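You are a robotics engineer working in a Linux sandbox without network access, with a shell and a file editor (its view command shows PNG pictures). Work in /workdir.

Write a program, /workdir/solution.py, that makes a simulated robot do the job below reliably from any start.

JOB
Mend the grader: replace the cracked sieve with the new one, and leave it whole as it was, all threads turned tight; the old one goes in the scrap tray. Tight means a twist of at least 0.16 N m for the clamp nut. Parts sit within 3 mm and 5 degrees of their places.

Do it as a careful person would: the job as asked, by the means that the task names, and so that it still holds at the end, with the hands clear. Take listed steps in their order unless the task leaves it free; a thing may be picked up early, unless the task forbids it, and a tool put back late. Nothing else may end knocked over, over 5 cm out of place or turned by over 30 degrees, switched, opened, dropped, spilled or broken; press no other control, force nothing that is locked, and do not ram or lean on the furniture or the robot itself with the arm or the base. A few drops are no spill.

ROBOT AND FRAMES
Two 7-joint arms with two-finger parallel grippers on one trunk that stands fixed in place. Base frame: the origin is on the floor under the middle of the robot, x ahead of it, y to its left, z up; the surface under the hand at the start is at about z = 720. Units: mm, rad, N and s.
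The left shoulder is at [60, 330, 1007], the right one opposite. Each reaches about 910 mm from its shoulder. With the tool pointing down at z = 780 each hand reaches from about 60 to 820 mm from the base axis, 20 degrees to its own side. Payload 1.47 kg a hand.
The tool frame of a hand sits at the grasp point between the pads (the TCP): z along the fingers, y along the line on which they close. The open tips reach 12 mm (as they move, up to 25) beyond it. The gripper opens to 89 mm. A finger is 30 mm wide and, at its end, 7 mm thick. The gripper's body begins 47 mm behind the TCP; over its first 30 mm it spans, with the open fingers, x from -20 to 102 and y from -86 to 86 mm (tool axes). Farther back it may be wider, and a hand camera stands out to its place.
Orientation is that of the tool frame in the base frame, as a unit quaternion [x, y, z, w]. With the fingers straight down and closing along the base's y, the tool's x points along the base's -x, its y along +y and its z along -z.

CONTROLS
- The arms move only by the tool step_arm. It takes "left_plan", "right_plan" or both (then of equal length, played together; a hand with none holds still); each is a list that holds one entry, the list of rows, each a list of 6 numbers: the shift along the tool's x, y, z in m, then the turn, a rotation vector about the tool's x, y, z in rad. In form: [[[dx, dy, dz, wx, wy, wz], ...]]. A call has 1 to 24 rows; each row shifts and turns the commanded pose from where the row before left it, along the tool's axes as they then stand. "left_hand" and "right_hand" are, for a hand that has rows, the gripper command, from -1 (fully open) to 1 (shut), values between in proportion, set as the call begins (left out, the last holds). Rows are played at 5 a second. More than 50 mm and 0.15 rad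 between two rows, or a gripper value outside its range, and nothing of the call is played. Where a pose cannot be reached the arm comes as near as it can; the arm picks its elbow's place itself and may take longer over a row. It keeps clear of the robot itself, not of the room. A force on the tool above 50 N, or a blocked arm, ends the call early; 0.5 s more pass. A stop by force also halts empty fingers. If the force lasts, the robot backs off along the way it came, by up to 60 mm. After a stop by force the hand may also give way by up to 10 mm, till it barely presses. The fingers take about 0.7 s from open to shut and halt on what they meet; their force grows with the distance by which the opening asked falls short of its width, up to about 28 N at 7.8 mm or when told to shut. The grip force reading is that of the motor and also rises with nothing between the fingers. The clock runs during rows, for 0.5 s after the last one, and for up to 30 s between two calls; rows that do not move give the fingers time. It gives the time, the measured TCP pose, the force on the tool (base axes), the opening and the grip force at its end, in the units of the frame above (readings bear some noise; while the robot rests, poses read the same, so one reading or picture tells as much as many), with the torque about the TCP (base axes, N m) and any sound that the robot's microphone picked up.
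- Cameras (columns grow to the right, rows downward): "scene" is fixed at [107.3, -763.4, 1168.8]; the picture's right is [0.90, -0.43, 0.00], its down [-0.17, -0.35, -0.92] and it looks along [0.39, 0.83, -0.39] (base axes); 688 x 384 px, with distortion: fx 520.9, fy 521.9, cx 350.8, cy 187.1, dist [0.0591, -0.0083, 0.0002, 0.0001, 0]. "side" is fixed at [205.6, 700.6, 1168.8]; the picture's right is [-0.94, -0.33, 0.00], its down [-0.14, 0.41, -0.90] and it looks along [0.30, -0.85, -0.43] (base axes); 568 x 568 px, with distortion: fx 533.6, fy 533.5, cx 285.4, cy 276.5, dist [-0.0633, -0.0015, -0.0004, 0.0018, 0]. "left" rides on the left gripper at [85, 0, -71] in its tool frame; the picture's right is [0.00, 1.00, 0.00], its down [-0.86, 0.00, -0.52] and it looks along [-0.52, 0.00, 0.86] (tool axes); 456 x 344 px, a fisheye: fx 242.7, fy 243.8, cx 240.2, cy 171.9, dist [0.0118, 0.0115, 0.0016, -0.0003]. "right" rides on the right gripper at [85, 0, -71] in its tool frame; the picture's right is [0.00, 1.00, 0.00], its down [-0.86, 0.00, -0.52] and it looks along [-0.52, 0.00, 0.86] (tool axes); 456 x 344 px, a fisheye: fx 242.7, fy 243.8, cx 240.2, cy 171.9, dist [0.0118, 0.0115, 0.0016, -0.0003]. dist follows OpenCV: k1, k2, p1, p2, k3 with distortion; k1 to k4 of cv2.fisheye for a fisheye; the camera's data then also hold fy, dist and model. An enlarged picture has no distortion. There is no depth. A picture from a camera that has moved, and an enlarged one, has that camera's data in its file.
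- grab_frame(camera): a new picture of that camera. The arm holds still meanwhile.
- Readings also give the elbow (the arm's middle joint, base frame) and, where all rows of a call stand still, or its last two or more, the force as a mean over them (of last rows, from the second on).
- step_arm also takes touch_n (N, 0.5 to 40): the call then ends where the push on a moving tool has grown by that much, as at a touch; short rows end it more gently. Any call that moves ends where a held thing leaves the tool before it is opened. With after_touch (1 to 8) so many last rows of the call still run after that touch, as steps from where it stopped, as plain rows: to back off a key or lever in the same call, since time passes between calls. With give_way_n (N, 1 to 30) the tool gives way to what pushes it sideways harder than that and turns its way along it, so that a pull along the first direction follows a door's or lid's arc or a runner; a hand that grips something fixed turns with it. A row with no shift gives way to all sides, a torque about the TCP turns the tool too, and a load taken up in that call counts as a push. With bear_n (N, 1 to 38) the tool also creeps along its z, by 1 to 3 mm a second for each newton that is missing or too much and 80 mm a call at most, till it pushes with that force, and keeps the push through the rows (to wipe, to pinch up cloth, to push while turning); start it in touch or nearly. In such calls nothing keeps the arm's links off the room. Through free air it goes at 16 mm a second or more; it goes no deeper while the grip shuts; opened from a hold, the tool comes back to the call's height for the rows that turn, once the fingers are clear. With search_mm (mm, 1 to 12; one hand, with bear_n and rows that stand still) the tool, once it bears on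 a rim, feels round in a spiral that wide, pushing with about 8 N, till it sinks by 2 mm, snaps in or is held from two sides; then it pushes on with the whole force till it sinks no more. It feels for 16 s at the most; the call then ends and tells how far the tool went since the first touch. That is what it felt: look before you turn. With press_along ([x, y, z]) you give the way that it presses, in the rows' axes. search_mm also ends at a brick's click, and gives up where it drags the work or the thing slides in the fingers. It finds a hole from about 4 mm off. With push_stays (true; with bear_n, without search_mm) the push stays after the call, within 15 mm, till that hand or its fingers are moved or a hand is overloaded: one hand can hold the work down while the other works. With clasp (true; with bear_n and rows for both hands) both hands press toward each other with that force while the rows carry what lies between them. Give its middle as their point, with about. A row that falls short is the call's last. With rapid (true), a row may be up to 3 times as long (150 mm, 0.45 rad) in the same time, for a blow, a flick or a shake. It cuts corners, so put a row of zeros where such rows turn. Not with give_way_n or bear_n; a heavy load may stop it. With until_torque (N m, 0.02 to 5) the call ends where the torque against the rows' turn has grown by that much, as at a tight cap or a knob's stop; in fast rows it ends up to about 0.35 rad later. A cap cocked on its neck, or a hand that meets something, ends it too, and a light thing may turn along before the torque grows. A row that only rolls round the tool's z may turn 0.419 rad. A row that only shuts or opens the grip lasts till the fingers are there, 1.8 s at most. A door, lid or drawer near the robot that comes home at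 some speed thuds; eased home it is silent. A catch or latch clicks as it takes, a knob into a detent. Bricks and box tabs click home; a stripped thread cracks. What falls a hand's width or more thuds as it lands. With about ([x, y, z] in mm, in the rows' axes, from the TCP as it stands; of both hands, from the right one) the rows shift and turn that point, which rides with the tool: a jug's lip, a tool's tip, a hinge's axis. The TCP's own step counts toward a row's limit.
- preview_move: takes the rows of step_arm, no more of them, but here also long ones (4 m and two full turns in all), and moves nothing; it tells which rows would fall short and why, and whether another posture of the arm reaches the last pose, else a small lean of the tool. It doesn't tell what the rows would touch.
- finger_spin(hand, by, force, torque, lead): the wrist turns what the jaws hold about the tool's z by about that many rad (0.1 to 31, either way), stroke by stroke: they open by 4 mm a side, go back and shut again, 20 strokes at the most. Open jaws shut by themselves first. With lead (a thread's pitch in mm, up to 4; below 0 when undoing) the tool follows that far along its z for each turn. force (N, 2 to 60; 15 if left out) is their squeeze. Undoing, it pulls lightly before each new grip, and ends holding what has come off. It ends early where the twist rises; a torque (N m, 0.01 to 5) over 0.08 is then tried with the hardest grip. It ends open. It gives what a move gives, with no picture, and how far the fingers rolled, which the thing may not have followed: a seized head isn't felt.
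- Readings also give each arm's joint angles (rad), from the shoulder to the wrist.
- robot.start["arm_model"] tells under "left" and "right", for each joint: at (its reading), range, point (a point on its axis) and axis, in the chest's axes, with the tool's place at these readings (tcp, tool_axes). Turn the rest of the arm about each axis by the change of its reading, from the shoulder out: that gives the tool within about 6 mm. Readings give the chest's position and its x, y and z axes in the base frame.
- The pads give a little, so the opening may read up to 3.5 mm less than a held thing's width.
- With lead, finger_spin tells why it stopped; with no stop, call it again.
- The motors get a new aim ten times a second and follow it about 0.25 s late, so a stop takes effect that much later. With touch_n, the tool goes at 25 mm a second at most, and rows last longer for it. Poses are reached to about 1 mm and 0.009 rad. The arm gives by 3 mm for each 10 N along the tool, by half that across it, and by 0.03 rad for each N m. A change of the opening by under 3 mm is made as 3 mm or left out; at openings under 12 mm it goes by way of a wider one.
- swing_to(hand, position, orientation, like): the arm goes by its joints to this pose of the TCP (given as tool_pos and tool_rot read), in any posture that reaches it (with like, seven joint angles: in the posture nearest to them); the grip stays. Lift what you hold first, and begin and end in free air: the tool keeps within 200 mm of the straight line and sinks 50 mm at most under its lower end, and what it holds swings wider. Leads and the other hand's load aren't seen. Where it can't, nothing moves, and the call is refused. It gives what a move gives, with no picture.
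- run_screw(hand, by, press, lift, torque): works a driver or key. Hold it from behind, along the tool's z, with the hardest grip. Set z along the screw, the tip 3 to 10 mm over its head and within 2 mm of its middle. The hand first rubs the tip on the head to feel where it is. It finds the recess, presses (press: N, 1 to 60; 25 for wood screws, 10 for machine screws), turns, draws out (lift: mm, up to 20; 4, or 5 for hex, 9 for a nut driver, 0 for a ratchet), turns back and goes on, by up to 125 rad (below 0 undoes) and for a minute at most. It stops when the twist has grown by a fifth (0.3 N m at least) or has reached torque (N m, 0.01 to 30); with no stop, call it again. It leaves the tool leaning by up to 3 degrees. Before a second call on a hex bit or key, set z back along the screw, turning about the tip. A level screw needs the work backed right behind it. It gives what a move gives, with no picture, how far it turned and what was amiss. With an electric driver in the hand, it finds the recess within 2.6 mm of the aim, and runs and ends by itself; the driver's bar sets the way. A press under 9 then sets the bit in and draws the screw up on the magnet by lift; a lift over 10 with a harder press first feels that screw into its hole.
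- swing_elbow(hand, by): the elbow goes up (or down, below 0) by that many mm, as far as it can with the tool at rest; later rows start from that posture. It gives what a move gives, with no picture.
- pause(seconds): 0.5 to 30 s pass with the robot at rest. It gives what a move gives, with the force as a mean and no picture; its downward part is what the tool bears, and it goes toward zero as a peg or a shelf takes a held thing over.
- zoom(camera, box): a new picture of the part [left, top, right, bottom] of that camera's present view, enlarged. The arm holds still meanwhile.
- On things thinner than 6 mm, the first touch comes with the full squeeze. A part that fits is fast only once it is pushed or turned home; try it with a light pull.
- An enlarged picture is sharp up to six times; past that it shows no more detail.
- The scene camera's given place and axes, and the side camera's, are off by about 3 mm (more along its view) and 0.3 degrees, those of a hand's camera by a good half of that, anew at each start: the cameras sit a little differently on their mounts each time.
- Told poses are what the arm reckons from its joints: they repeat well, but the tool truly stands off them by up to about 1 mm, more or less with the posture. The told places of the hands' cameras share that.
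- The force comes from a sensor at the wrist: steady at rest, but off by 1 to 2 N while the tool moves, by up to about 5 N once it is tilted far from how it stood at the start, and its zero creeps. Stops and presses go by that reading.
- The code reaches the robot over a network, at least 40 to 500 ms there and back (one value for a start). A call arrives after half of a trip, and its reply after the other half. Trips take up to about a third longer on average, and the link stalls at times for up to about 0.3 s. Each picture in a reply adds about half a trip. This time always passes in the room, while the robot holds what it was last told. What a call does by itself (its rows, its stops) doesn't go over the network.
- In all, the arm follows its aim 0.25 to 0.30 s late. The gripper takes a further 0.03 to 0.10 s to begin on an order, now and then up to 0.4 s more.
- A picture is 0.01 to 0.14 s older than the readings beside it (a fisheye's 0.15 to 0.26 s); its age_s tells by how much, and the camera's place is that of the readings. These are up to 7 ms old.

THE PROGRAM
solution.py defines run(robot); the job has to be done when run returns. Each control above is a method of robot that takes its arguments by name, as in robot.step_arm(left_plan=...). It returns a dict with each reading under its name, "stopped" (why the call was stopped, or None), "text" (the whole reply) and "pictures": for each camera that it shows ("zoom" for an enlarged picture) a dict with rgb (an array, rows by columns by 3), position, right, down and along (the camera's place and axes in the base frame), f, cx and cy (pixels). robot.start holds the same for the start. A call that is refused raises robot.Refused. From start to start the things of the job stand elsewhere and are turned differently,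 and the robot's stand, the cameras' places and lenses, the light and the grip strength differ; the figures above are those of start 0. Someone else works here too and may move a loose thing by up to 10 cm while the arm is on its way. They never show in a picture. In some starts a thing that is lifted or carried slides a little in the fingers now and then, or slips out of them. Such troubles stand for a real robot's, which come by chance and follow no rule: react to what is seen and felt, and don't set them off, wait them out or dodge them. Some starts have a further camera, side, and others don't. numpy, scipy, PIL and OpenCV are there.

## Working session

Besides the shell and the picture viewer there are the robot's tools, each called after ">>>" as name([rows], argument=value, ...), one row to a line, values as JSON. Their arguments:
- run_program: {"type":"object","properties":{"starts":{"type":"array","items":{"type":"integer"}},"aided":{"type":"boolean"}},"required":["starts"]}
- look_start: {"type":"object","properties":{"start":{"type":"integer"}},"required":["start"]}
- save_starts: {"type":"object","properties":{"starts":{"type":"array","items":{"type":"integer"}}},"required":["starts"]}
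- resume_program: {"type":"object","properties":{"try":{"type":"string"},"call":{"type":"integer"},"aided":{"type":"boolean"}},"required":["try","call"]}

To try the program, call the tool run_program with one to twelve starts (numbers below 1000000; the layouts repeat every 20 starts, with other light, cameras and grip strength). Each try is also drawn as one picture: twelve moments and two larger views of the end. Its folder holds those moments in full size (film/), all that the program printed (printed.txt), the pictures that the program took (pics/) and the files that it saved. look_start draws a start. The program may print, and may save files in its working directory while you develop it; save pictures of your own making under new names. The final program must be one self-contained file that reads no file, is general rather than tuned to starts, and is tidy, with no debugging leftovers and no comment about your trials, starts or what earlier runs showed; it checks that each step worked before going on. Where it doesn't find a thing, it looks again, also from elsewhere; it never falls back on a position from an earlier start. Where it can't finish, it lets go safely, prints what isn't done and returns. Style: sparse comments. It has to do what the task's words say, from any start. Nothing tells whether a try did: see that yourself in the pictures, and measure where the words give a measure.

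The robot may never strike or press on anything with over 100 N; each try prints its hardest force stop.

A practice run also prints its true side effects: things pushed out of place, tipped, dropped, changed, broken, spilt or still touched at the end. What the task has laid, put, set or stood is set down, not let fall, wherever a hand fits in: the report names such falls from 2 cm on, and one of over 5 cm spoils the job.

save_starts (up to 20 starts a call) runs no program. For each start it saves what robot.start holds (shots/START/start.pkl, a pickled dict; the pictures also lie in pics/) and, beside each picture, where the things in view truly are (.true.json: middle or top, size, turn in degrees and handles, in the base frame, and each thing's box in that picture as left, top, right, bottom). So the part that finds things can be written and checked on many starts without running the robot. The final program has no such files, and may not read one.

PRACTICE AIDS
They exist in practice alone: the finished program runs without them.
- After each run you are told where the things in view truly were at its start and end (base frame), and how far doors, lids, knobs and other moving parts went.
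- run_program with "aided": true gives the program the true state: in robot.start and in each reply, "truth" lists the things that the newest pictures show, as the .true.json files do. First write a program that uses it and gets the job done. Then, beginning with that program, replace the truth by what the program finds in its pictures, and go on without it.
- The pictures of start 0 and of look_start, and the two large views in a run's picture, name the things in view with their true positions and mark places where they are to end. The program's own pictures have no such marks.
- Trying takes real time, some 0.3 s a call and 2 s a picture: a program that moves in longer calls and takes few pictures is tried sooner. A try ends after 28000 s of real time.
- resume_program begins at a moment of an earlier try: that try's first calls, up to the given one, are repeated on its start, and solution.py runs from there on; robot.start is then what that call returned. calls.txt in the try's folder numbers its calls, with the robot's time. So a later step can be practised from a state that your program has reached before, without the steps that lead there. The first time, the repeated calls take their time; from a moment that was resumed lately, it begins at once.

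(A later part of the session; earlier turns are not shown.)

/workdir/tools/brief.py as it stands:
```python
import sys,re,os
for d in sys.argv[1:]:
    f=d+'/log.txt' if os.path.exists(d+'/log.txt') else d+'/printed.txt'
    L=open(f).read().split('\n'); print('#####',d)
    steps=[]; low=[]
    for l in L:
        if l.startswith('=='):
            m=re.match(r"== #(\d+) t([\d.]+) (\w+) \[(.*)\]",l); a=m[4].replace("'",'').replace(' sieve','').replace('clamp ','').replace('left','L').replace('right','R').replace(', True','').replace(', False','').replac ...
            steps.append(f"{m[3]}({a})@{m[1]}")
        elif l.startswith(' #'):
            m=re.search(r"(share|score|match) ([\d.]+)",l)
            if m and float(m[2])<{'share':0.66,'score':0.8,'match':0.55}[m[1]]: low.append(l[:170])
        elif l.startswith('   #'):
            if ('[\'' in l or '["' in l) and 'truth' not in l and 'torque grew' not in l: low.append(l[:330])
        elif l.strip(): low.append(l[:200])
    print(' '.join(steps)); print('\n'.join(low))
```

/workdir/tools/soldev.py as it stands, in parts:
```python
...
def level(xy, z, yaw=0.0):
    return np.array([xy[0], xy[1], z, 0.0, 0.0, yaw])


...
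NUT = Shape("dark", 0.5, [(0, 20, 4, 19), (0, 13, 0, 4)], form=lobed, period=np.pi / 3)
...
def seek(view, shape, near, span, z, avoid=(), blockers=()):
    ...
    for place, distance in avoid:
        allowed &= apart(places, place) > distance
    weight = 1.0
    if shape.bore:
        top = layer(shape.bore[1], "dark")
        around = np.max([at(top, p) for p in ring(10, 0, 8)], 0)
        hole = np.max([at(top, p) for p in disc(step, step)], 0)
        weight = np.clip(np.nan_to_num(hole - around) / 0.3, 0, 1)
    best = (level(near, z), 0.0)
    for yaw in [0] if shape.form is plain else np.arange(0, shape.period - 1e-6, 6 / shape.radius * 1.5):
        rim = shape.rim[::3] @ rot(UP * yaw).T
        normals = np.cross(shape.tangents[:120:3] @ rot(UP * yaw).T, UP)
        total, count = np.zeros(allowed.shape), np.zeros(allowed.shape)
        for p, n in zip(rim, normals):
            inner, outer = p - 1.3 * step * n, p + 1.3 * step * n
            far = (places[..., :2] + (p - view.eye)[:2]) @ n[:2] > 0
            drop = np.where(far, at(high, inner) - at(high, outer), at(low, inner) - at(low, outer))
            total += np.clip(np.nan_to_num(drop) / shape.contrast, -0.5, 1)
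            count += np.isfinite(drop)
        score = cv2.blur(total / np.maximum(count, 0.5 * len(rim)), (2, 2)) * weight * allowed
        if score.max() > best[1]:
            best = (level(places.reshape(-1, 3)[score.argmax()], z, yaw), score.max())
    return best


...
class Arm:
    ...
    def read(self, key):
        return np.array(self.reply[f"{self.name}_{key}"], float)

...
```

View /workdir/view/a.png

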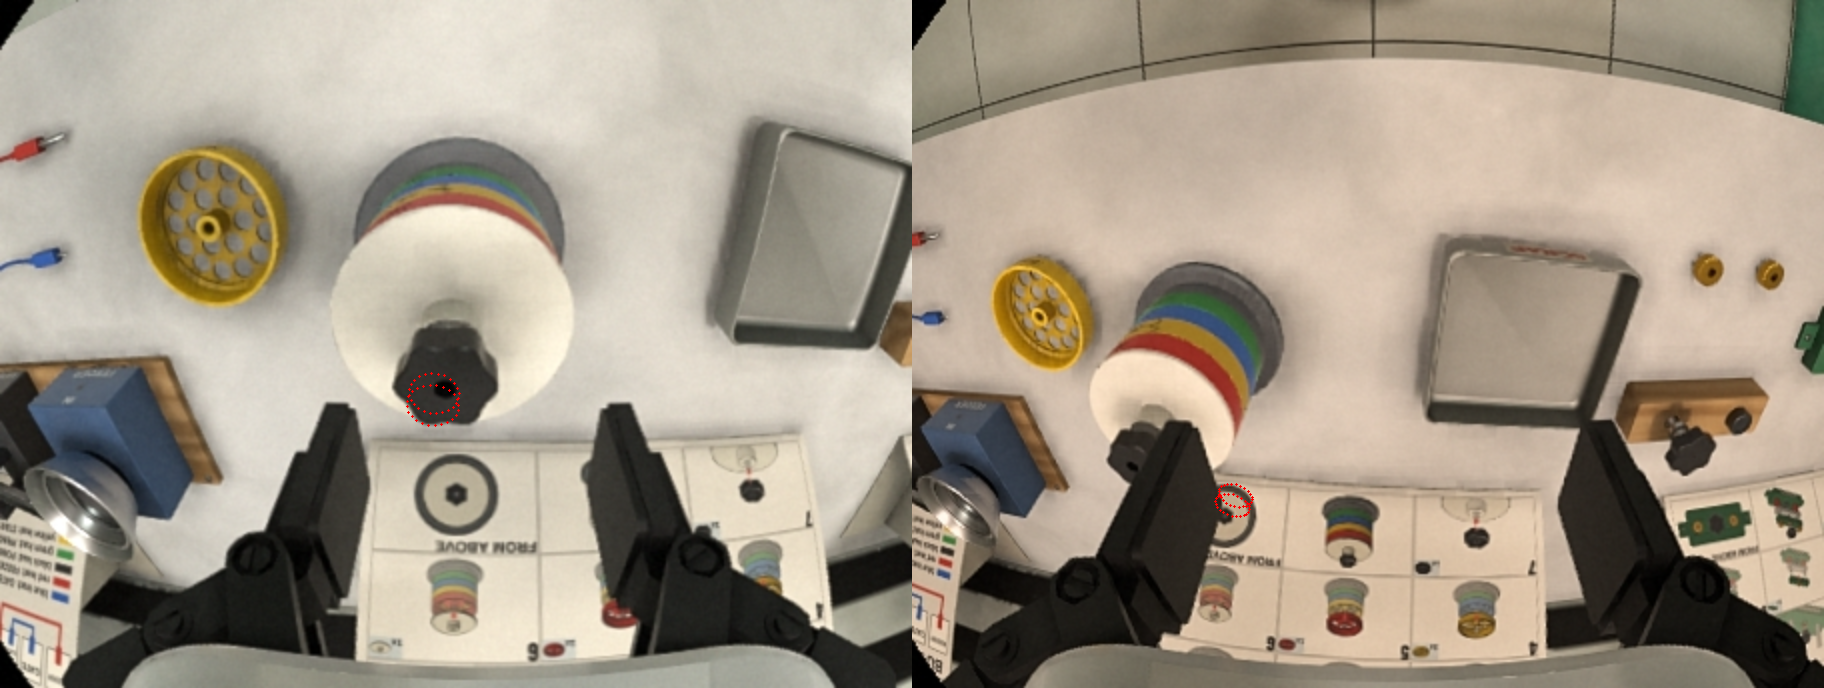

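```bash
cd /workdir; cat tools/ed.py; python - <<'EOF'
p='/workdir/src/b_find.py'; s=open(p).read()
s=s.replace("""        score = cv2.blur(total / np.maximum(count, 0.5 * len(rim)), (2, 2)) * weight * allowed
""","""        score = cv2.blur(total / np.maximum(count, in_sight * len(rim)), (2, 2)) * weight * allowed
""")
s=s.replace("""    best = (level(near, z), 0.0)
""","""    best, in_sight = (level(near, z), 0.0), 0.8 if shape is NUT else 0.5
""")
open(p,'w').write(s)
EOF
python tools/build.py dev; cp solution.py tools/soldev.py; python tools/t_refind.py | grep -v BASE; grep -h "seek NUT" runs/025_*/log.txt | awk '{print $NF}' | sort | uniq -c | head -30
```

```text
def sub(f,a,b):
    f='/workdir/src/'+f; s=open(f).read(); assert s.count(a)>=1,(f,a); open(f,'w').write(s.replace(a,b))
def between(f,a,b,new):
    f='/workdir/src/'+f; s=open(f).read(); i=s.index(a); j=s.index(b,i+1) if b else len(s); open(f,'w').write(s[:i]+new+s[j:])
 #0 seek NUT span 130 -> [620.75 -171.36 718.60 | 0.0 0.0 25.8] score 0.19
 #0 seek NUT span 20 -> [616.75 -113.36 864.60 | 0.0 0.0 25.8] score 0.90
 #0 seek NUT span 20 -> [616.75 -113.36 864.60 | 0.0 0.0 25.8] score 0.90
115 [ 616.75 -113.36  864.6     0.      0.      0.45] 0.34015393257141113
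 #0 seek NUT span 190 -> [740.75 -143.36 718.60 | 0.0 0.0 0.0] score 0.50
 #0 seek NUT span 20 -> [616.75 -113.36 864.60 | 0.0 0.0 25.8] score 0.96
 #0 seek NUT span 20 -> [616.75 -113.36 864.60 | 0.0 0.0 25.8] score 0.96
117 [ 616.75 -113.36  864.6     0.      0.      0.45] 0.6444211006164551
 #0 seek NUT span 450 -> [840.75 9.64 718.60 | 0.0 0.0 51.6] score 0.56
 #0 seek NUT span 20 -> [618.75 -117.36 864.60 | 0.0 0.0 25.8] score 0.25
 #0 seek NUT span 20 -> [618.75 -117.36 864.60 | 0.0 0.0 25.8] score 0.25
120 None 1.3595249652862549
True [ 616.73 -114.96] 0.9289908409118652
True [ 616.6  -115.89] 0.9038970470428467
      2 0.09
      1 0.20
      1 0.22
      1 0.32
      1 0.38
      1 0.56
      1 0.73
      1 0.86
      2 0.87
      7 0.88
      9 0.89
      7 0.90
     12 0.91
     12 0.92
     14 0.93
     28 0.94
     13 0.95
     24 0.96
     15 0.97
      9 0.98
     10 0.99
      5 1.00
```

>>> run_program(starts=[25,45,103,111,124,138,147,152,166,179,194,200], aided=true)

```text
start 25: the program ran to its end; ended at 651 s after 324 calls; force stops 0; side effects: none; picture: runs/029_start25/film.png
truly, at the start (base frame, mm): green sieve middle [607.0, -100.0, 759.0], turned -90.0 degrees; blue sieve middle [607.0, -100.0, 780.0], turned -90.0 degrees; new sieve middle [586.0, -285.0, 733.0], turned -95.0 degrees; red sieve middle [607.0, -100.0, 822.0], turned -90.0 degrees; grader lid middle [607.0, -100.0, 844.0], turned -90.0 degrees; clamp nut middle [607.0, -100.0, 869.0], turned -90.0 degrees; cracked sieve middle [607.0, -100.0, 801.0], turned -90.0 degrees; scrap tray top [616.0, 163.0, 724.0], turned -95.0 degrees; scrap tray middle [616.0, 163.0, 737.0], turned -95.0 degrees; grader base middle [607.0, -100.0, 795.0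], turned -90.0 degrees; red plug middle [494.0, -446.0, 726.0], turned 0.0 degrees; thumb nut middle [547.0, 330.0, 728.0], turned -90.0 degrees
truly, at the end (base frame, mm): green sieve middle [607.0, -100.0, 759.0], turned -90.0 degrees; blue sieve middle [607.0, -100.0, 780.0], turned -90.0 degrees; new sieve middle [607.0, -100.0, 801.0], turned -90.0 degrees; red sieve middle [607.0, -100.0, 822.0], turned -91.0 degrees; grader lid middle [606.0, -101.0, 844.0], turned -90.0 degrees; clamp nut middle [607.0, -100.0, 868.0], turned 42.0 degrees; cracked sieve middle [618.0, 162.0, 737.0], turned -72.0 degrees; scrap tray top [616.0, 163.0, 724.0], turned -95.0 degrees; red plug middle [494.0, -446.0, 726.0], turned 0.0 degrees; black plug middle [447.0, -556.0, 726.0], turned 0.0 degrees; thumb nut middle [547.0, 410.0, 728.0], turned -90.0 degrees; thumb nut middle [547.0, 330.0, 728.0], turned -90.0 degrees; blue plug middle [588.0, -474.0, 726.0], turned 0.0 degrees; spindle middle [697.0, 325.0, 765.0], turned -90.0 degrees; cup die middle [697.0, 410.0, 756.0], turned -90.0 degrees
The grader is mended.

start 45: the program ran to its end; ended at 613 s after 327 calls; force stops 0; side effects: none; picture: runs/029_start45/film.png
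truly, at the start (base frame, mm): green sieve middle [607.0, -100.0, 759.0], turned -90.0 degrees; blue sieve middle [607.0, -100.0, 780.0], turned -90.0 degrees; new sieve middle [586.0, -285.0, 733.0], turned -95.0 degrees; red sieve middle [607.0, -100.0, 822.0], turned -90.0 degrees; grader lid middle [607.0, -100.0, 844.0], turned -90.0 degrees; clamp nut middle [607.0, -100.0, 869.0], turned -90.0 degrees; cracked sieve middle [607.0, -100.0, 801.0], turned -90.0 degrees; scrap tray top [616.0, 163.0, 724.0], turned -95.0 degrees; grader base middle [607.0, -100.0, 795.0], turned -90.0 degrees; red plug middle [494.0, -446.0, 726.0], turned 0.0 degrees; scrap tray middle [616.0, 163.0, 737.0], turned -95.0 degrees
truly, at the end (base frame, mm): green sieve middle [607.0, -100.0, 759.0], turned -90.0 degrees; blue sieve middle [607.0, -100.0, 780.0], turned -90.0 degrees; new sieve middle [606.0, -100.0, 801.0], turned -91.0 degrees; red sieve middle [606.0, -99.0, 822.0], turned -90.0 degrees; grader lid middle [606.0, -99.0, 844.0], turned -90.0 degrees; clamp nut middle [607.0, -100.0, 868.0], turned 37.0 degrees; cracked sieve middle [619.0, 165.0, 737.0], turned -74.0 degrees; scrap tray top [616.0, 163.0, 724.0], turned -95.0 degrees; red plug middle [494.0, -446.0, 726.0], turned 0.0 degrees; black plug middle [447.0, -556.0, 726.0], turned 0.0 degrees; thumb nut middle [547.0, 410.0, 728.0], turned -90.0 degrees; thumb nut middle [547.0, 330.0, 728.0], turned -90.0 degrees; blue plug middle [588.0, -474.0, 726.0], turned 0.0 degrees; green plug middle [541.0, -647.0, 726.0], turned 0.0 degrees; spindle middle [697.0, 325.0, 765.0], turned -90.0 degrees; cup die middle [697.0, 410.0, 756.0], turned -90.0 degrees
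The grader is mended.

start 103: the program ran to its end; ended at 591 s after 313 calls; force stops 0; side effects: none; picture: runs/029_start103/film.png
truly, at the start (base frame, mm): green sieve middle [507.0, 100.0, 759.0], turned -90.0 degrees; blue sieve middle [507.0, 100.0, 780.0], turned -90.0 degrees; new sieve middle [420.0, -80.0, 733.0], turned -98.0 degrees; red sieve middle [507.0, 100.0, 822.0], turned -90.0 degrees; grader lid middle [507.0, 100.0, 844.0], turned -90.0 degrees; clamp nut middle [507.0, 100.0, 869.0], turned -90.0 degrees; cracked sieve middle [507.0, 100.0, 801.0], turned -90.0 degrees; scrap tray top [505.0, 317.0, 724.0], turned -56.0 degrees; red plug middle [394.0, -246.0, 726.0], turned 0.0 degrees; blue plug middle [488.0, -274.0, 726.0], turned 0.0 degrees; grader base middle [507.0, 100.0, 795.0], turned -90.0 degrees; scrap tray middle [505.0, 317.0, 737.0], turned -56.0 degrees; black plug middle [347.0, -356.0, 726.0], turned 0.0 degrees
truly, at the end (base frame, mm): green sieve middle [507.0, 100.0, 759.0], turned -90.0 degrees; blue sieve middle [507.0, 100.0, 780.0], turned -90.0 degrees; new sieve middle [506.0, 100.0, 801.0], turned -90.0 degrees; red sieve middle [508.0, 100.0, 822.0], turned -90.0 degrees; grader lid middle [507.0, 100.0, 844.0], turned -89.0 degrees; clamp nut middle [507.0, 100.0, 868.0], turned 19.0 degrees; cracked sieve middle [507.0, 318.0, 737.0], turned -64.0 degrees; scrap tray top [505.0, 317.0, 724.0], turned -56.0 degrees; black plug middle [347.0, -356.0, 726.0], turned 0.0 degrees; green plug middle [441.0, -447.0, 726.0], turned 0.0 degrees; thumb nut middle [447.0, 530.0, 728.0], turned -90.0 degrees; red plug middle [394.0, -246.0, 726.0], turned 0.0 degrees; scrap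 tray middle [505.0, 317.0, 737.0], turned -56.0 degrees; thumb nut middle [447.0, 610.0, 728.0], turned -90.0 degrees; blue plug middle [488.0, -274.0, 726.0], turned 0.0 degrees; spindle middle [597.0, 525.0, 765.0], turned -90.0 degrees
The grader is mended.

start 111: the program ran to its end; ended at 717 s after 364 calls; force stops 0; side effects: none; picture: runs/029_start111/film.png
truly, at the start (base frame, mm): green sieve middle [507.0, 0.0, 759.0], turned -90.0 degrees; blue sieve middle [507.0, 0.0, 780.0], turned -90.0 degrees; new sieve middle [438.0, -189.0, 733.0], turned 100.0 degrees; red sieve middle [507.0, 0.0, 822.0], turned -90.0 degrees; grader lid middle [507.0, 0.0, 844.0], turned -90.0 degrees; clamp nut middle [507.0, 0.0, 869.0], turned -90.0 degrees; cracked sieve middle [507.0, 0.0, 801.0], turned -90.0 degrees; scrap tray top [560.0, 235.0, 724.0], turned -50.0 degrees; scrap tray middle [560.0, 235.0, 737.0], turned -50.0 degrees; grader base middle [507.0, 0.0, 795.0], turned -90.0 degrees; spindle middle [597.0, 425.0, 765.0], turned -90.0 degrees; thumb nut middle [447.0, 430.0, 728.0], turned -90.0 degrees; red plug middle [394.0, -346.0, 726.0], turned 0.0 degrees; blue plug middle [488.0, -374.0, 726.0], turned 0.0 degrees; die block middle [597.0, 465.0, 738.0], turned -90.0 degrees; thumb nut middle [447.0, 510.0, 728.0], turned -90.0 degrees
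truly, at the end (base frame, mm): green sieve middle [507.0, 0.0, 759.0], turned -90.0 degrees; blue sieve middle [507.0, 0.0, 780.0], turned -90.0 degrees; new sieve middle [508.0, 0.0, 801.0], turned -91.0 degrees; red sieve middle [507.0, 0.0, 822.0], turned -91.0 degrees; grader lid middle [508.0, 0.0, 844.0], turned -92.0 degrees; clamp nut middle [507.0, 0.0, 868.0], turned 26.0 degrees; cracked sieve middle [561.0, 237.0, 737.0], turned -65.0 degrees; scrap tray top [560.0, 235.0, 724.0], turned -50.0 degrees; black plug middle [347.0, -456.0, 726.0], turned 0.0 degrees; red plug middle [394.0, -346.0, 726.0], turned 0.0 degrees; thumb nut middle [447.0, 430.0, 728.0], turned -90.0 degrees; thumb nut middle [447.0, 510.0, 728.0], turned -90.0 degrees; green plug middle [441.0, -547.0, 726.0], turned 0.0 degrees; blue plug middle [488.0, -374.0, 726.0], turned 0.0 degrees; spindle middle [597.0, 425.0, 765.0], turned -90.0 degrees; cup die middle [597.0, 510.0, 756.0], turned -90.0 degrees
The grader is mended.

start 124: the program ran to its end; ended at 654 s after 317 calls; force stops 0; side effects: none; picture: runs/029_start124/film.png
truly, at the start (base frame, mm): green sieve middle [607.0, 50.0, 759.0], turned -90.0 degrees; blue sieve middle [607.0, 50.0, 780.0], turned -90.0 degrees; new sieve middle [560.0, -116.0, 733.0], turned 122.0 degrees; red sieve middle [607.0, 50.0, 822.0], turned -90.0 degrees; grader lid middle [607.0, 50.0, 844.0], turned -90.0 degrees; clamp nut middle [607.0, 50.0, 869.0], turned -90.0 degrees; cracked sieve middle [607.0, 50.0, 801.0], turned -90.0 degrees; scrap tray top [586.0, 278.0, 724.0], turned -119.0 degrees; scrap tray middle [586.0, 278.0, 737.0], turned -119.0 degrees; red plug middle [494.0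, -296.0, 726.0], turned 0.0 degrees; grader base middle [607.0, 50.0, 795.0], turned -90.0 degrees; blue plug middle [588.0, -324.0, 726.0], turned 0.0 degrees; black plug middle [447.0, -406.0, 726.0], turned 0.0 degrees; thumb nut middle [547.0, 480.0, 728.0], turned -90.0 degrees
truly, at the end (base frame, mm): green sieve middle [607.0, 50.0, 759.0], turned -90.0 degrees; blue sieve middle [607.0, 50.0, 780.0], turned -90.0 degrees; new sieve middle [607.0, 50.0, 801.0], turned -88.0 degrees; red sieve middle [607.0, 50.0, 822.0], turned -90.0 degrees; grader lid middle [607.0, 50.0, 844.0], turned -90.0 degrees; clamp nut middle [607.0, 50.0, 868.0], turned 13.0 degrees; cracked sieve middle [588.0, 280.0, 737.0], turned -72.0 degrees; scrap tray top [586.0, 278.0, 724.0], turned -119.0 degrees; black plug middle [447.0, -406.0, 726.0], turned 0.0 degrees; red plug middle [494.0, -296.0, 726.0], turned 0.0 degrees; thumb nut middle [547.0, 480.0, 728.0], turned -90.0 degrees; green plug middle [541.0, -497.0, 726.0], turned 0.0 degrees; thumb nut middle [547.0, 560.0, 728.0], turned -90.0 degrees; blue plug middle [588.0, -324.0, 726.0], turned 0.0 degrees; scrap tray middle [586.0, 278.0, 737.0], turned -119.0 degrees; spindle middle [697.0, 475.0, 765.0], turned -90.0 degrees
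The grader is mended.

start 138: the program ran to its end; ended at 578 s after 316 calls; force stops 0; side effects: none; picture: runs/029_start138/film.png
truly, at the start (base frame, mm): green sieve middle [557.0, -50.0, 759.0], turned -90.0 degrees; blue sieve middle [557.0, -50.0, 780.0], turned -90.0 degrees; new sieve middle [542.0, -239.0, 733.0], turned -141.0 degrees; red sieve middle [557.0, -50.0, 822.0], turned -90.0 degrees; grader lid middle [557.0, -50.0, 844.0], turned -90.0 degrees; clamp nut middle [557.0, -50.0, 869.0], turned -90.0 degrees; cracked sieve middle [557.0, -50.0, 801.0], turned -90.0 degrees; scrap tray top [634.0, 168.0, 724.0], turned -100.0 degrees; scrap tray middle [634.0, 168.0, 737.0], turned -100.0 degrees; grader base middle [557.0, -50.0, 795.0], turned -90.0 degrees; red plug middle [444.0, -396.0, 726.0], turned 0.0 degrees; thumb nut middle [497.0, 380.0, 728.0], turned -90.0 degrees; spindle middle [647.0, 375.0, 765.0], turned -90.0 degrees; blue plug middle [538.0, -424.0, 726.0], turned 0.0 degrees; black plug middle [397.0, -506.0, 726.0], turned 0.0 degrees; thumb nut middle [497.0, 460.0, 728.0], turned -90.0 degrees
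truly, at the end (base frame, mm): green sieve middle [557.0, -50.0, 759.0], turned -90.0 degrees; blue sieve middle [557.0, -50.0, 780.0], turned -90.0 degrees; new sieve middle [556.0, -50.0, 801.0], turned -92.0 degrees; red sieve middle [557.0, -50.0, 822.0], turned -89.0 degrees; grader lid middle [557.0, -49.0, 844.0], turned -91.0 degrees; clamp nut middle [557.0, -50.0, 868.0], turned 47.0 degrees; cracked sieve middle [637.0, 170.0, 737.0], turned -73.0 degrees; scrap tray top [634.0, 168.0, 724.0], turned -100.0 degrees; black plug middle [397.0, -506.0, 726.0], turned 0.0 degrees; red plug middle [444.0, -396.0, 726.0], turned 0.0 degrees; thumb nut middle [497.0, 460.0, 728.0], turned -90.0 degrees; thumb nut middle [497.0, 380.0, 728.0], turned -90.0 degrees; blue plug middle [538.0, -424.0, 726.0], turned 0.0 degrees; green plug middle [491.0, -597.0, 726.0], turned 0.0 degrees; spindle middle [647.0, 375.0, 765.0], turned -90.0 degrees; cup die middle [647.0, 460.0, 756.0], turned -90.0 degrees
The grader is mended.

start 147: the program ran to its end; ended at 728 s after 349 calls; force stops 0; side effects: none; picture: runs/029_start147/film.png
truly, at the start (base frame, mm): green sieve middle [507.0, 0.0, 759.0], turned -90.0 degrees; blue sieve middle [507.0, 0.0, 780.0], turned -90.0 degrees; new sieve middle [543.0, -207.0, 733.0], turned -109.0 degrees; red sieve middle [507.0, 0.0, 822.0], turned -90.0 degrees; grader lid middle [507.0, 0.0, 844.0], turned -90.0 degrees; clamp nut middle [507.0, 0.0, 869.0], turned -90.0 degrees; cracked sieve middle [507.0, 0.0, 801.0], turned -90.0 degrees; scrap tray top [619.0, 234.0, 724.0], turned -72.0 degrees; red plug middle [394.0, -346.0, 726.0], turned 0.0 degrees; grader base middle [507.0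, 0.0, 795.0], turned -90.0 degrees; blue plug middle [488.0, -374.0, 726.0], turned 0.0 degrees; spindle middle [597.0, 425.0, 765.0], turned -90.0 degrees; thumb nut middle [447.0, 430.0, 728.0], turned -90.0 degrees; scrap tray middle [619.0, 234.0, 737.0], turned -72.0 degrees; black plug middle [347.0, -456.0, 726.0], turned 0.0 degrees; thumb nut middle [447.0, 510.0, 728.0], turned -90.0 degrees
truly, at the end (base frame, mm): green sieve middle [507.0, 0.0, 759.0], turned -90.0 degrees; blue sieve middle [507.0, 0.0, 780.0], turned -90.0 degrees; new sieve middle [507.0, 0.0, 801.0], turned -90.0 degrees; red sieve middle [508.0, 0.0, 822.0], turned -89.0 degrees; grader lid middle [507.0, 0.0, 844.0], turned -89.0 degrees; clamp nut middle [507.0, 0.0, 868.0], turned 32.0 degrees; cracked sieve middle [620.0, 237.0, 737.0], turned -64.0 degrees; scrap tray top [619.0, 234.0, 724.0], turned -72.0 degrees; black plug middle [347.0, -456.0, 726.0], turned 0.0 degrees; red plug middle [394.0, -346.0, 726.0], turned 0.0 degrees; thumb nut middle [447.0, 430.0, 728.0], turned -90.0 degrees; thumb nut middle [447.0, 510.0, 728.0], turned -90.0 degrees; green plug middle [441.0, -547.0, 726.0], turned 0.0 degrees; blue plug middle [488.0, -374.0, 726.0], turned 0.0 degrees; spindle middle [597.0, 425.0, 765.0], turned -90.0 degrees; cup die middle [597.0, 510.0, 756.0], turned -90.0 degrees
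Looking again: the red sieve has left the fingers.
The grader is mended.

start 152: the program ran to its end; ended at 614 s after 326 calls; force stops 0; side effects: none; picture: runs/029_start152/film.png
truly, at the start (base frame, mm): green sieve middle [507.0, -100.0, 759.0], turned -90.0 degrees; blue sieve middle [507.0, -100.0, 780.0], turned -90.0 degrees; new sieve middle [518.0, -316.0, 733.0], turned -112.0 degrees; red sieve middle [507.0, -100.0, 822.0], turned -90.0 degrees; grader lid middle [507.0, -100.0, 844.0], turned -90.0 degrees; clamp nut middle [507.0, -100.0, 869.0], turned -90.0 degrees; cracked sieve middle [507.0, -100.0, 801.0], turned -90.0 degrees; scrap tray top [462.0, 112.0, 724.0], turned -72.0 degrees; scrap tray middle [462.0, 112.0, 737.0], turned -72.0 degrees; grader base middle [507.0, -100.0, 795.0], turned -90.0 degrees; spindle middle [597.0, 325.0, 765.0], turned -90.0 degrees; red plug middle [394.0, -446.0, 726.0], turned 0.0 degrees; thumb nut middle [447.0, 330.0, 728.0], turned -90.0 degrees; blue plug middle [488.0, -474.0, 726.0], turned 0.0 degrees; die block middle [597.0, 365.0, 738.0], turned -90.0 degrees
truly, at the end (base frame, mm): green sieve middle [507.0, -100.0, 759.0], turned -90.0 degrees; blue sieve middle [507.0, -100.0, 780.0], turned -90.0 degrees; new sieve middle [506.0, -100.0, 801.0], turned -91.0 degrees; red sieve middle [507.0, -99.0, 822.0], turned -90.0 degrees; grader lid middle [506.0, -100.0, 844.0], turned -91.0 degrees; clamp nut middle [507.0, -100.0, 868.0], turned 46.0 degrees; cracked sieve middle [465.0, 111.0, 737.0], turned -70.0 degrees; scrap tray top [462.0, 112.0, 724.0], turned -72.0 degrees; red plug middle [394.0, -446.0, 726.0], turned 0.0 degrees; thumb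 nut middle [447.0, 410.0, 728.0], turned -90.0 degrees; black plug middle [347.0, -556.0, 726.0], turned 0.0 degrees; thumb nut middle [447.0, 330.0, 728.0], turned -90.0 degrees; blue plug middle [488.0, -474.0, 726.0], turned 0.0 degrees; spindle middle [597.0, 325.0, 765.0], turned -90.0 degrees; cup die middle [597.0, 410.0, 756.0], turned -90.0 degrees; green plug middle [441.0, -647.0, 726.0], turned 0.0 degrees
Looking again: the new sieve is not where it was.
The grader is mended.

start 166: the program ran to its end; ended at 678 s after 357 calls; force stops 0; side effects: none; picture: runs/029_start166/film.png
truly, at the start (base frame, mm): green sieve middle [557.0, -50.0, 759.0], turned -90.0 degrees; blue sieve middle [557.0, -50.0, 780.0], turned -90.0 degrees; new sieve middle [526.0, -248.0, 733.0], turned -154.0 degrees; red sieve middle [557.0, -50.0, 822.0], turned -90.0 degrees; grader lid middle [557.0, -50.0, 844.0], turned -90.0 degrees; clamp nut middle [557.0, -50.0, 869.0], turned -90.0 degrees; cracked sieve middle [557.0, -50.0, 801.0], turned -90.0 degrees; scrap tray top [480.0, 197.0, 724.0], turned -109.0 degrees; scrap tray middle [480.0, 197.0, 737.0], turned -109.0 degrees; grader base middle [557.0, -50.0, 795.0], turned -90.0 degrees; thumb nut middle [497.0, 380.0, 728.0], turned -90.0 degrees; spindle middle [647.0, 375.0, 765.0], turned -90.0 degrees; red plug middle [444.0, -396.0, 726.0], turned 0.0 degrees; blue plug middle [538.0, -424.0, 726.0], turned 0.0 degrees
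truly, at the end (base frame, mm): green sieve middle [557.0, -50.0, 759.0], turned -90.0 degrees; blue sieve middle [557.0, -50.0, 780.0], turned -90.0 degrees; new sieve middle [556.0, -50.0, 801.0], turned -89.0 degrees; red sieve middle [557.0, -50.0, 822.0], turned -89.0 degrees; grader lid middle [557.0, -50.0, 844.0], turned -91.0 degrees; clamp nut middle [557.0, -50.0, 868.0], turned 50.0 degrees; cracked sieve middle [481.0, 198.0, 737.0], turned -70.0 degrees; scrap tray top [480.0, 197.0, 724.0], turned -109.0 degrees; black plug middle [397.0, -506.0, 726.0], turned 0.0 degrees; red plug middle [444.0, -396.0, 726.0], turned 0.0 degrees; thumb nut middle [497.0, 460.0, 728.0], turned -90.0 degrees; thumb nut middle [497.0, 380.0, 728.0], turned -90.0 degrees; blue plug middle [538.0, -424.0, 726.0], turned 0.0 degrees; green plug middle [491.0, -597.0, 726.0], turned 0.0 degrees; spindle middle [647.0, 375.0, 765.0], turned -90.0 degrees; scrap tray middle [480.0, 197.0, 737.0], turned -109.0 degrees
Looking again: the lid sticks on the post.
Looking again: the lid sticks on the post.
Looking again: the new sieve is not where it was.
The grader is mended.

start 179: the program ran to its end; ended at 915 s after 458 calls; force stops 0; side effects: none; picture: runs/029_start179/film.png
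truly, at the start (base frame, mm): green sieve middle [507.0, -50.0, 759.0], turned -90.0 degrees; blue sieve middle [507.0, -50.0, 780.0], turned -90.0 degrees; new sieve middle [440.0, -228.0, 733.0], turned 122.0 degrees; red sieve middle [507.0, -50.0, 822.0], turned -90.0 degrees; grader lid middle [507.0, -50.0, 844.0], turned -90.0 degrees; clamp nut middle [507.0, -50.0, 869.0], turned -90.0 degrees; cracked sieve middle [507.0, -50.0, 801.0], turned -90.0 degrees; scrap tray top [427.0, 127.0, 724.0], turned -94.0 degrees; scrap tray middle [427.0, 127.0, 737.0], turned -94.0 degrees; red plug middle [394.0, -396.0, 726.0], turned 0.0 degrees; spindle middle [597.0, 375.0, 765.0], turned -90.0 degrees; grader base middle [507.0, -50.0, 795.0], turned -90.0 degrees; blue plug middle [488.0, -424.0, 726.0], turned 0.0 degrees; thumb nut middle [447.0, 380.0, 728.0], turned -90.0 degrees; black plug middle [347.0, -506.0, 726.0], turned 0.0 degrees; die block middle [597.0, 415.0, 738.0], turned -90.0 degrees
truly, at the end (base frame, mm): green sieve middle [507.0, -50.0, 759.0], turned -91.0 degrees; blue sieve middle [507.0, -50.0, 780.0], turned -91.0 degrees; new sieve middle [506.0, -49.0, 801.0], turned -92.0 degrees; red sieve middle [507.0, -49.0, 822.0], turned -91.0 degrees; grader lid middle [507.0, -49.0, 844.0], turned -91.0 degrees; clamp nut middle [507.0, -50.0, 868.0], turned -9.0 degrees; cracked sieve middle [431.0, 126.0, 737.0], turned -69.0 degrees; scrap tray top [427.0, 127.0, 724.0], turned -94.0 degrees; red plug middle [394.0, -396.0, 726.0], turned 0.0 degrees; black plug middle [347.0, -506.0, 726.0], turned 0.0 degrees; thumb nut middle [447.0, 460.0, 728.0], turned -90.0 degrees; thumb nut middle [447.0, 380.0, 728.0], turned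 -90.0 degrees; blue plug middle [488.0, -424.0, 726.0], turned 0.0 degrees; green plug middle [441.0, -597.0, 726.0], turned 0.0 degrees; spindle middle [597.0, 375.0, 765.0], turned -90.0 degrees; cup die middle [597.0, 460.0, 756.0], turned -90.0 degrees
Looking again: the clamp nut is not where it was.
Looking again: the clamp nut is not where it was.
Looking again: the clamp nut is not where it was.
Looking again: the clamp nut is not where it was.
Looking again: the clamp nut is not where it was.
Looking again: the clamp nut is not where it was.
Looking again: the clamp nut is not where it was.
Looking again: the clamp nut is not where it was.
Looking again: the clamp nut is not where it was.
Looking again: the clamp nut is not where it was.
The grader is mended.

start 194: the program ran to its end; ended at 603 s after 320 calls; force stops 0; side effects: none; picture: runs/029_start194/film.png
truly, at the start (base frame, mm): green sieve middle [507.0, -50.0, 759.0], turned -90.0 degrees; blue sieve middle [507.0, -50.0, 780.0], turned -90.0 degrees; new sieve middle [483.0, -259.0, 733.0], turned -73.0 degrees; red sieve middle [507.0, -50.0, 822.0], turned -90.0 degrees; grader lid middle [507.0, -50.0, 844.0], turned -90.0 degrees; clamp nut middle [507.0, -50.0, 869.0], turned -90.0 degrees; cracked sieve middle [507.0, -50.0, 801.0], turned -90.0 degrees; scrap tray top [576.0, 130.0, 724.0], turned -97.0 degrees; grader base middle [507.0, -50.0, 795.0], turned -90.0 degrees; scrap tray middle [576.0, 130.0, 737.0], turned -97.0 degrees; red plug middle [394.0, -396.0, 726.0], turned 0.0 degrees; blue plug middle [488.0, -424.0, 726.0], turned 0.0 degrees; spindle middle [597.0, 375.0, 765.0], turned -90.0 degrees; thumb nut middle [447.0, 380.0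, 728.0], turned -90.0 degrees; black plug middle [347.0, -506.0, 726.0], turned 0.0 degrees; die block middle [597.0, 415.0, 738.0], turned -90.0 degrees
truly, at the end (base frame, mm): green sieve middle [507.0, -50.0, 759.0], turned -90.0 degrees; blue sieve middle [507.0, -50.0, 780.0], turned -90.0 degrees; new sieve middle [507.0, -50.0, 801.0], turned -88.0 degrees; red sieve middle [508.0, -50.0, 822.0], turned -90.0 degrees; grader lid middle [508.0, -50.0, 844.0], turned -90.0 degrees; clamp nut middle [507.0, -50.0, 868.0], turned 15.0 degrees; cracked sieve middle [578.0, 133.0, 737.0], turned -71.0 degrees; scrap tray top [576.0, 130.0, 724.0], turned -97.0 degrees; red plug middle [394.0, -396.0, 726.0], turned 0.0 degrees; black plug middle [347.0, -506.0, 726.0], turned 0.0 degrees; thumb nut middle [447.0, 460.0, 728.0], turned -90.0 degrees; thumb nut middle [447.0, 380.0, 728.0], turned -90.0 degrees; blue plug middle [488.0, -424.0, 726.0], turned 0.0 degrees; green plug middle [441.0, -597.0, 726.0], turned 0.0 degrees; spindle middle [597.0, 375.0, 765.0], turned -90.0 degrees; cup die middle [597.0, 460.0, 756.0], turned -90.0 degrees
The grader is mended.

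start 200: the program ran to its end; ended at 616 s after 322 calls; force stops 0; side effects: none; picture: runs/029_start200/film.png
truly, at the start (base frame, mm): green sieve middle [507.0, -100.0, 759.0], turned -90.0 degrees; blue sieve middle [507.0, -100.0, 780.0], turned -90.0 degrees; new sieve middle [407.0, -279.0, 733.0], turned 169.0 degrees; red sieve middle [507.0, -100.0, 822.0], turned -90.0 degrees; grader lid middle [507.0, -100.0, 844.0], turned -90.0 degrees; clamp nut middle [507.0, -100.0, 869.0], turned -90.0 degrees; cracked sieve middle [507.0, -100.0, 801.0], turned -90.0 degrees; scrap tray top [424.0, 149.0, 724.0], turned -106.0 degrees; scrap tray middle [424.0, 149.0, 737.0], turned -106.0 degrees; spindle middle [597.0, 325.0, 765.0], turned -90.0 degrees; grader base middle [507.0, -100.0, 795.0], turned -90.0 degrees; red plug middle [394.0, -446.0, 726.0], turned 0.0 degrees; thumb nut middle [447.0, 330.0, 728.0], turned -90.0 degrees; blue plug middle [488.0, -474.0, 726.0], turned 0.0 degrees; die block middle [597.0, 365.0, 738.0], turned -90.0 degrees; leaflet middle [830.0, -81.0, 853.0], turned -100.0 degrees
truly, at the end (base frame, mm): green sieve middle [507.0, -100.0, 759.0], turned -90.0 degrees; blue sieve middle [506.0, -100.0, 780.0], turned -90.0 degrees; new sieve middle [508.0, -100.0, 801.0], turned -89.0 degrees; red sieve middle [507.0, -99.0, 822.0], turned -90.0 degrees; grader lid middle [507.0, -99.0, 844.0], turned -91.0 degrees; clamp nut middle [507.0, -100.0, 868.0], turned 47.0 degrees; cracked sieve middle [427.0, 149.0, 737.0], turned -65.0 degrees; scrap tray top [424.0, 149.0, 724.0], turned -106.0 degrees; red plug middle [394.0, -446.0, 726.0], turned 0.0 degrees; thumb nut middle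 [447.0, 410.0, 728.0], turned -90.0 degrees; black plug middle [347.0, -556.0, 726.0], turned 0.0 degrees; thumb nut middle [447.0, 330.0, 728.0], turned -90.0 degrees; blue plug middle [488.0, -474.0, 726.0], turned 0.0 degrees; spindle middle [597.0, 325.0, 765.0], turned -90.0 degrees; cup die middle [597.0, 410.0, 756.0], turned -90.0 degrees; green plug middle [441.0, -647.0, 726.0], turned 0.0 degrees
The grader is mended.
```

```bash
cd /workdir; python tools/brief.py runs/029_start179 runs/029_start166 runs/029_start147 runs/029_start111 | cut -c1-1500 | head -90
```

```text
##### runs/029_start179
find(scrap tray)@8 find(new)@8 calibrate(L)@8 calibrate(R)@21 take(R.nut)@30 unscrew(R)@40 lifts_off(R)@83 park(R.nut)@92 take(R.lid)@102 park(R.lid)@113 take(L.red)@122 park(L.red)@134 take(R.cracked)@144 scrap(R.cracked)@156 take(R.new)@166 mount(R.new)@176 seat(R.new)@182 take(L.red)@188 mount(L.red)@201 seat(L.red)@209 take(R.lid)@217 mount(R.lid)@228 seat(R.lid)@233 take(R.nut)@238 let_go()@248 find(nut)@249 take(R.nut)@252 let_go()@260 find(nut)@261 take(R.nut)@264 let_go()@272 find(nut)@273 take(R.nut)@276 let_go()@284 find(nut)@285 take(R.nut)@288 let_go()@296 find(nut)@297 take(R.nut)@300 let_go()@308 find(nut)@309 take(R.nut)@312 let_go()@320 find(nut)@321 take(R.nut)@324 let_go()@332 find(nut)@333 take(R.nut)@336 let_go()@344 find(nut)@345 take(R.nut)@348 let_go()@356 find(nut)@357 take(R.nut)@360 mount(R.nut)@369 screw_on(R)@381 tighten(R.1.1.0.3)@427 tighten(R.0.25.0.4)@433 tighten(R.0.25.0.4)@439 tighten(R.0.25.0.25)@445 inspect()@454
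 #35 fit NUT [508.12 -48.66 866.23 | 0.0 0.0 0.0] -> [504.99 -47.83 866.16 | -0.0 0.0 -0.5] share 0.36
 #39 fit NUT [508.21 -49.03 866.23 | 0.0 0.0 0.0] -> [504.28 -48.21 866.15 | -0.0 0.0 -2.3] share 0.44
 #96 fit NUT [565.06 -173.97 765.03 | -0.2 -0.1 143.5] -> [564.11 -175.93 767.16 | 0.8 0.2 144.4] share 0.35
 #96 fit NUT [565.06 -173.97 759.03 | -0.2 -0.1 143.5] -> [560.19 -172.78 757.01 | -2.7 -0.3 132.7] share 0.45
 #160 fit TRAY [424.00 129.00 720.23 | 0.0 0.0 85.7] -> [431.55 127.33 720.23 | -0.0 -0.0 85.5] share 0.65
 #166 best_fit YELLOW [435.55 127.33 724.23 | 0.0 0.0 -69.4] -> [432.00 127.00 724.79 | 0.2 -0.5 -69.4] share 0.65
 #248 seek NUT span 14 -> [566.85 -173.82 720.51 | 0.0 0.0 0.0] score 0.76
 #248 seek NUT span 2 -> [564.85 -173.82 720.51 | 0.0 0.0 0.0] score 0.76
 #248 fit NUT [566.85 -173.82 720.51 | 0.0 0.0 0.0] -> [566.56 -174.45 720.66 | 0.0 0.0 -2.3] share 0.39
Looking again: the clamp nut is not where it was.
 #260 seek NUT span 14 -> [566.82 -173.57 720.42 | 0.0 0.0 0.0] score 0.75
 #260 seek NUT span 2 -> [564.82 -173.57 720.42 | 0.0 0.0 0.0] score 0.75
 #260 fit NUT [566.82 -173.57 720.42 | 0.0 0.0 0.0] -> [566.83 -174.51 720.58 | 0.0 0.0 -2.5] share 0.41
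Looking again: the clamp nut is not where it was.
 #272 seek NUT span 14 -> [566.94 -173.77 720.40 | 0.0 0.0 0.0] score 0.71
 #272 seek NUT span 2 -> [564.94 -173.77 720.40 | 0.0 0.0 0.0] score 0.71
 #272 fit NUT [566.94 -173.77 720.40 | 0.0 0.0 0.0] -> [566.56 -174.15 720.57 | 0.0 0.0 -2.2] share 0.41
Looking again: the clamp nut is not where it was.
 #284 seek NUT span 14 -> [566.95 -173.74 720.41 | 0.0 0.0 0.0] score 0.75
 #284 seek NUT span 2 -> [564.95 -173.74 720.41 | 0.0 0.0 0.0] score 0.75
 #284 fit NUT [566.95 -173.74 720.41 | 0.0 0.0 0.0] -> [566.82 -174.58 720.59 | 0.0 0.0 -2.5] share 0.41
Looking again: the clamp nut is not where it was.
 #296 seek NUT span 14 -> [567.16 -173.56 720.39 | 0.0 0.0 0.0] score 0.75
 #296 seek NUT span 2 -> [565.16 -173.56 720.39 | 0.0 0.0 0.0] score 0.75
 #296 fit NUT [567.16 -173.56 720.39 | 0.0 0.0 0.0] -> [566.55 -174.39 720.55 | 0.0 0.0 -2.6] share 0.41
Looking again: the clamp nut is not where it was.
 #308 seek NUT span 14 -> [567.09 -173.70 720.41 | 0.0 0.0 0.0] score 0.77
 #308 seek NUT span 2 -> [565.09 -173.70 720.41 | 0.0 0.0 0.0] score 0.77
 #308 fit NUT [567.09 -173.70 720.41 | 0.0 0.0 0.0] -> [566.79 -174.37 720.56 | 0.0 0.0 -3.0] share 0.41
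Looking again: the clamp nut is not where it was.
 #320 seek NUT span 14 -> [567.30 -173.98 720.36 | 0.0 0.0 0.0] score 0.72
 #320 seek NUT span 2 -> [565.30 -173.98 720.36 | 0.0 0.0 0.0] score 0.72
 #320 fit NUT [567.30 -173.98 720.36 | 0.0 0.0 0.0] -> [566.46 -174.43 720.52 | 0.0 0.0 -2.3] share 0.43
Looking again: the clamp nut is not where it was.
 #332 seek NUT span 14 -> [567.44 -173.48 720.40 | 0.0 0.0 0.0] score 0.74
 #332 seek NUT span 2 -> [565.44 -173.48 720.40 | 0.0 0.0 0.0] score 0.74
 #332 fit NUT [567.44 -173.48 720.40 | 0.0 0.0 0.0] -> [566.82 -174.03 720.56 | 0.0 0.0 -2.7] share 0.40
Looking again: the clamp nut is not where it was.
 #344 seek NUT span 14 -> [567.05 -173.58 720.41 | 0.0 0.0 0.0] score 0.75
 #344 seek NUT span 2 -> [565.05 -173.58 720.41 | 0.0 0.0 0.0] score 0.75
 #344 fit NUT [567.05 -173.58 720.41 | 0.0 0.0 0.0] -> [566.53 -174.28 720.57 | 0.0 0.0 -2.5] share 0.40
Looking again: the clamp nut is not where it was.
 #356 seek NUT span 14 -> [567.07 -173.73 720.40 | 0.0 0.0 0.0] score 0.72
 #356 seek NUT span 2 -> [565.07 -173.73 720.40 | 0.0 0.0 0.0] score 0.72
 #356 fit NUT [567.07 -173.73 720.40 | 0.0 0.0 0.0] -> [566.34 -174.26 720.57 | 0.0 0.0 -2.1] share 0.41
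Looking again: the clamp nut is not where it was.
 #368 seek NUT span 14 -> [565.35 -173.90 720.37 | 0.0 0.0 51.6] score 0.71
 #368 seek NUT span 2 -> [563.35 -173.90 720.37 | 0.0 0.0 51.6] score 0.71
 #368 fit NUT [565.35 -173.90 720.37 | 0.0 0.0 51.6] -> [564.42 -173.14 720.50 | 0.0 0.0 49.5] share 0.65
 #373 fit NUT [508.84 -48.83 877.59 | -0.1 0.2 -131.3] -> [506.37 -48.94 883.68 | -0.1 -0.8 -129.4] share 0.34
 #373 fit NUT [508.84 -48.83 877.59 | -0.1 0.2 -91.2] -> [508.19 -47.58 883.45 | -0.5 -0.1 -104.2] share 0.38
 #378 fit NUT [507.71 -48.33 877.95 | 0.0 0.0 -130.6] -> [506.64 -49.40 883.15 | -0.2 -0.9 -125.1] share 0.37
 #378 fit NUT [507.71 -48.33 877.95 | 0.0 0.0 -90.5] -> [507.22 -47.54 884.26 | 0.7 0.6 -106.6] share 0.55
   #381 t761.8 r 3r {'bear_n': 5, 'search_mm': 3} p[507.2, -50.3, 892.8] F[6.3, -0.3, 3.7] T0.02 o40.0 j-2.1  ['the right tool went since the first touch: [-1.2, -0.4, 0.1]']
 #454 fit NUT [508.09 -48.94 866.23 | 0.0 0.0 25.8] -> [509.15 -45.96 866.19 | -0.0 -0.0 21.0] share 0.33
The grader is mended.
##### runs/029_start166
find(scrap tray)@8 find(new)@8 calibrate(L)@8 calibrate(R)@21 take(R.nut)@30 unscrew(R)@40 lifts_off(R)@83 park(R.nut)@92 take(R.lid)@101 let_go()@111 find(lid)@114 take(R.lid)@116 let_go()@126 find(lid)@129 take(R.lid)@131 park(R.lid)@141 take(R.red)@150 park(R.red)@160 take(L.cracked)@170 scrap(L.cracked)@182 take(R.new)@192 let_go()@198 find(new)@199 take(R.new)@203 mount(R.new)@213 seat(R.new)@218 take(R.red)@224 mount(R.red)@234 seat(R.red)@239 take(R.lid)@245 mount(R.lid)@255 seat(R.lid)@260 take(R.nut)@265 mount(R.nut)@275 screw_on(R)@280 tighten(R.1.1.0.3)@325 tighten(R.0.25.0.4)@331 tighten(R.0.25.0.4)@337 tighten(R.0.25.0.25)@343 inspect()@352
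 #35 fit NUT [557.02 -49.67 866.06 | 0.0 0.0 0.0] -> [553.72 -48.12 866.02 | -0.0 -0.0 -0.9] share 0.34
 #39 fit NUT [557.17 -49.61 866.06 | 0.0 0.0 0.0] -> [552.78 -47.96 865.96 | -0.0 0.0 -3.9] share 0.35
 #95 fit NUT [415.72 -290.17 759.06 | -0.2 -0.2 -40.4] -> [415.00 -289.88 763.72 | -1.0 -1.6 -41.5] share 0.28
Looking again: the lid sticks on the post.
 #116 seek LID span 130 -> [443.20 -31.76 720.06 | 0.0 0.0 0.0] score 0.01
Looking again: the lid sticks on the post.
 #131 seek LID span 130 -> [443.51 -35.19 720.06 | 0.0 0.0 0.0] score 0.01
 #198 seek YELLOW span 14 -> [525.00 -260.00 720.00 | 0.0 0.0 0.0] score 0.14
 #198 best_fit YELLOW [525.00 -260.00 720.00 | 0.0 0.0 0.0] -> [522.14 -258.30 720.06 | 0.3 -0.8 0.0] share 0.06
Looking again: the new sieve is not where it was.
 #278 fit NUT [557.60 -49.06 877.25 | -0.0 -0.2 49.2] -> [557.81 -48.54 883.11 | 1.3 0.3 67.3] share 0.59
 #278 fit NUT [557.60 -49.06 877.25 | -0.0 -0.2 89.3] -> [558.91 -47.92 881.82 | -1.1 -0.9 78.8] share 0.41
 #352 fit NUT [556.69 -49.77 866.06 | 0.0 0.0 25.8] -> [558.73 -46.10 866.03 | -0.0 -0.0 20.1] share 0.31
The grader is mended.
##### runs/029_start147
find(scrap tray)@8 find(new)@8 calibrate(L)@8 calibrate(R)@21 take(L.nut)@30 unscrew(L)@40 lifts_off(L)@83 park(L.nut)@92 take(R.lid)@101 park(R.lid)@113 take(L.red)@122 let_go()@134 find(red)@136 take(L.red)@139 park(L.red)@150 take(L.cracked)@161 scrap(L.cracked)@173 take(R.new)@183 mount(R.new)@193 seat(R.new)@201 take(L.red)@207 mount(L.red)@219 seat(L.red)@225 take(R.lid)@231 mount(R.lid)@243 seat(R.lid)@253 take(L.nut)@258 mount(L.nut)@269 screw_on(L)@274 tighten(L.1.1.0.3)@319 tighten(L.0.25.0.4)@325 tighten(L.0.25.0.4)@331 tighten(L.0.25.0.25)@337 inspect()@346
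 #35 fit NUT [507.03 -0.59 866.03 | 0.0 0.0 0.0] -> [503.92 -1.84 865.99 | 0.0 -0.0 -0.2] share 0.33
 #39 fit NUT [506.96 -0.66 866.03 | 0.0 0.0 0.0] -> [502.85 -2.25 866.01 | 0.0 -0.0 0.4] share 0.27
 #95 fit NUT [378.80 44.66 764.93 | -0.0 0.0 -49.0] -> [376.98 42.94 769.55 | -0.8 1.1 -30.5] share 0.40
 #95 fit NUT [378.80 44.66 758.93 | -0.0 0.0 -49.0] -> [377.30 45.63 764.91 | 0.8 -0.9 -56.2] share 0.30
   #134 t282.7 l 13r {'touch_n': 6} p[507.1, -0.4, 860.6] F[1.4, -1.2, -0.6] T-0.01 o8.0 j-2.108 STOP ['stopped in row 5 (left hand): the held thing left the tool; the commanded pose is now the measured one']
Looking again: the red sieve has left the fingers.
 #139 seek RED span 130 -> [510.23 -114.52 720.03 | 0.0 0.0 0.0] score 0.05
 #272 fit NUT [507.84 -0.30 877.99 | -0.0 0.2 71.0] -> [506.28 0.16 883.34 | 0.9 -1.1 76.5] share 0.33
 #346 fit NUT [506.64 -0.60 866.03 | 0.0 0.0 0.0] -> [510.47 -1.76 866.00 | -0.0 -0.0 1.6] share 0.33
The grader is mended.
##### runs/029_start111
find(scrap tray)@8 find(new)@8 calibrate(R)@8 calibrate(L)@20 take(L.nut)@29 unscrew(L)@39 lifts_off(L)@82 park(L.nut)@91 take(L.lid)@100 park(L.lid)@110 take(L.red)@119 park(L.red)@129 take(L.cracked)@139 scrap(L.cracked)@150 take(R.new)@160 mount(R.new)@171 seat(R.new)@177 take(L.red)@183 mount(L.red)@195 seat(L.red)@200 take(L.lid)@206 mount(L.lid)@216 seat(L.lid)@221 take(L.nut)@226 mount(L.nut)@236 screw_on(L)@241 tighten(L.1.1.0.3)@286 tighten(L.0.25.0.4)@292 tighten(L.0.25.0.4)@298 tighten(L.0.25.0.25)@304 tighten(L.1.1.0.3)@310 tighten(L.0.25.0.4)@316 tighten(L.0.25.0.4)@322 tighten(L.0.25.0.25)@328 tighten(L.1.1.0.3)@334 tighten(L.0.25.0.4)@340 tighten(L.0.25.0.4)@346 tighten(L.0.25.0.25)@352 inspect()@361
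 #34 fit NUT [507.52 0.58 866.42 | 0.0 0.0 0.0] -> [504.36 -0.92 866.38 | 0.0 -0.0 0.1] share 0.34
 #38 fit NUT [507.53 0.60 866.42 | 0.0 0.0 0.0] -> [503.00 -1.63 866.39 | -0.0 0.0 0.1] share 0.40
```

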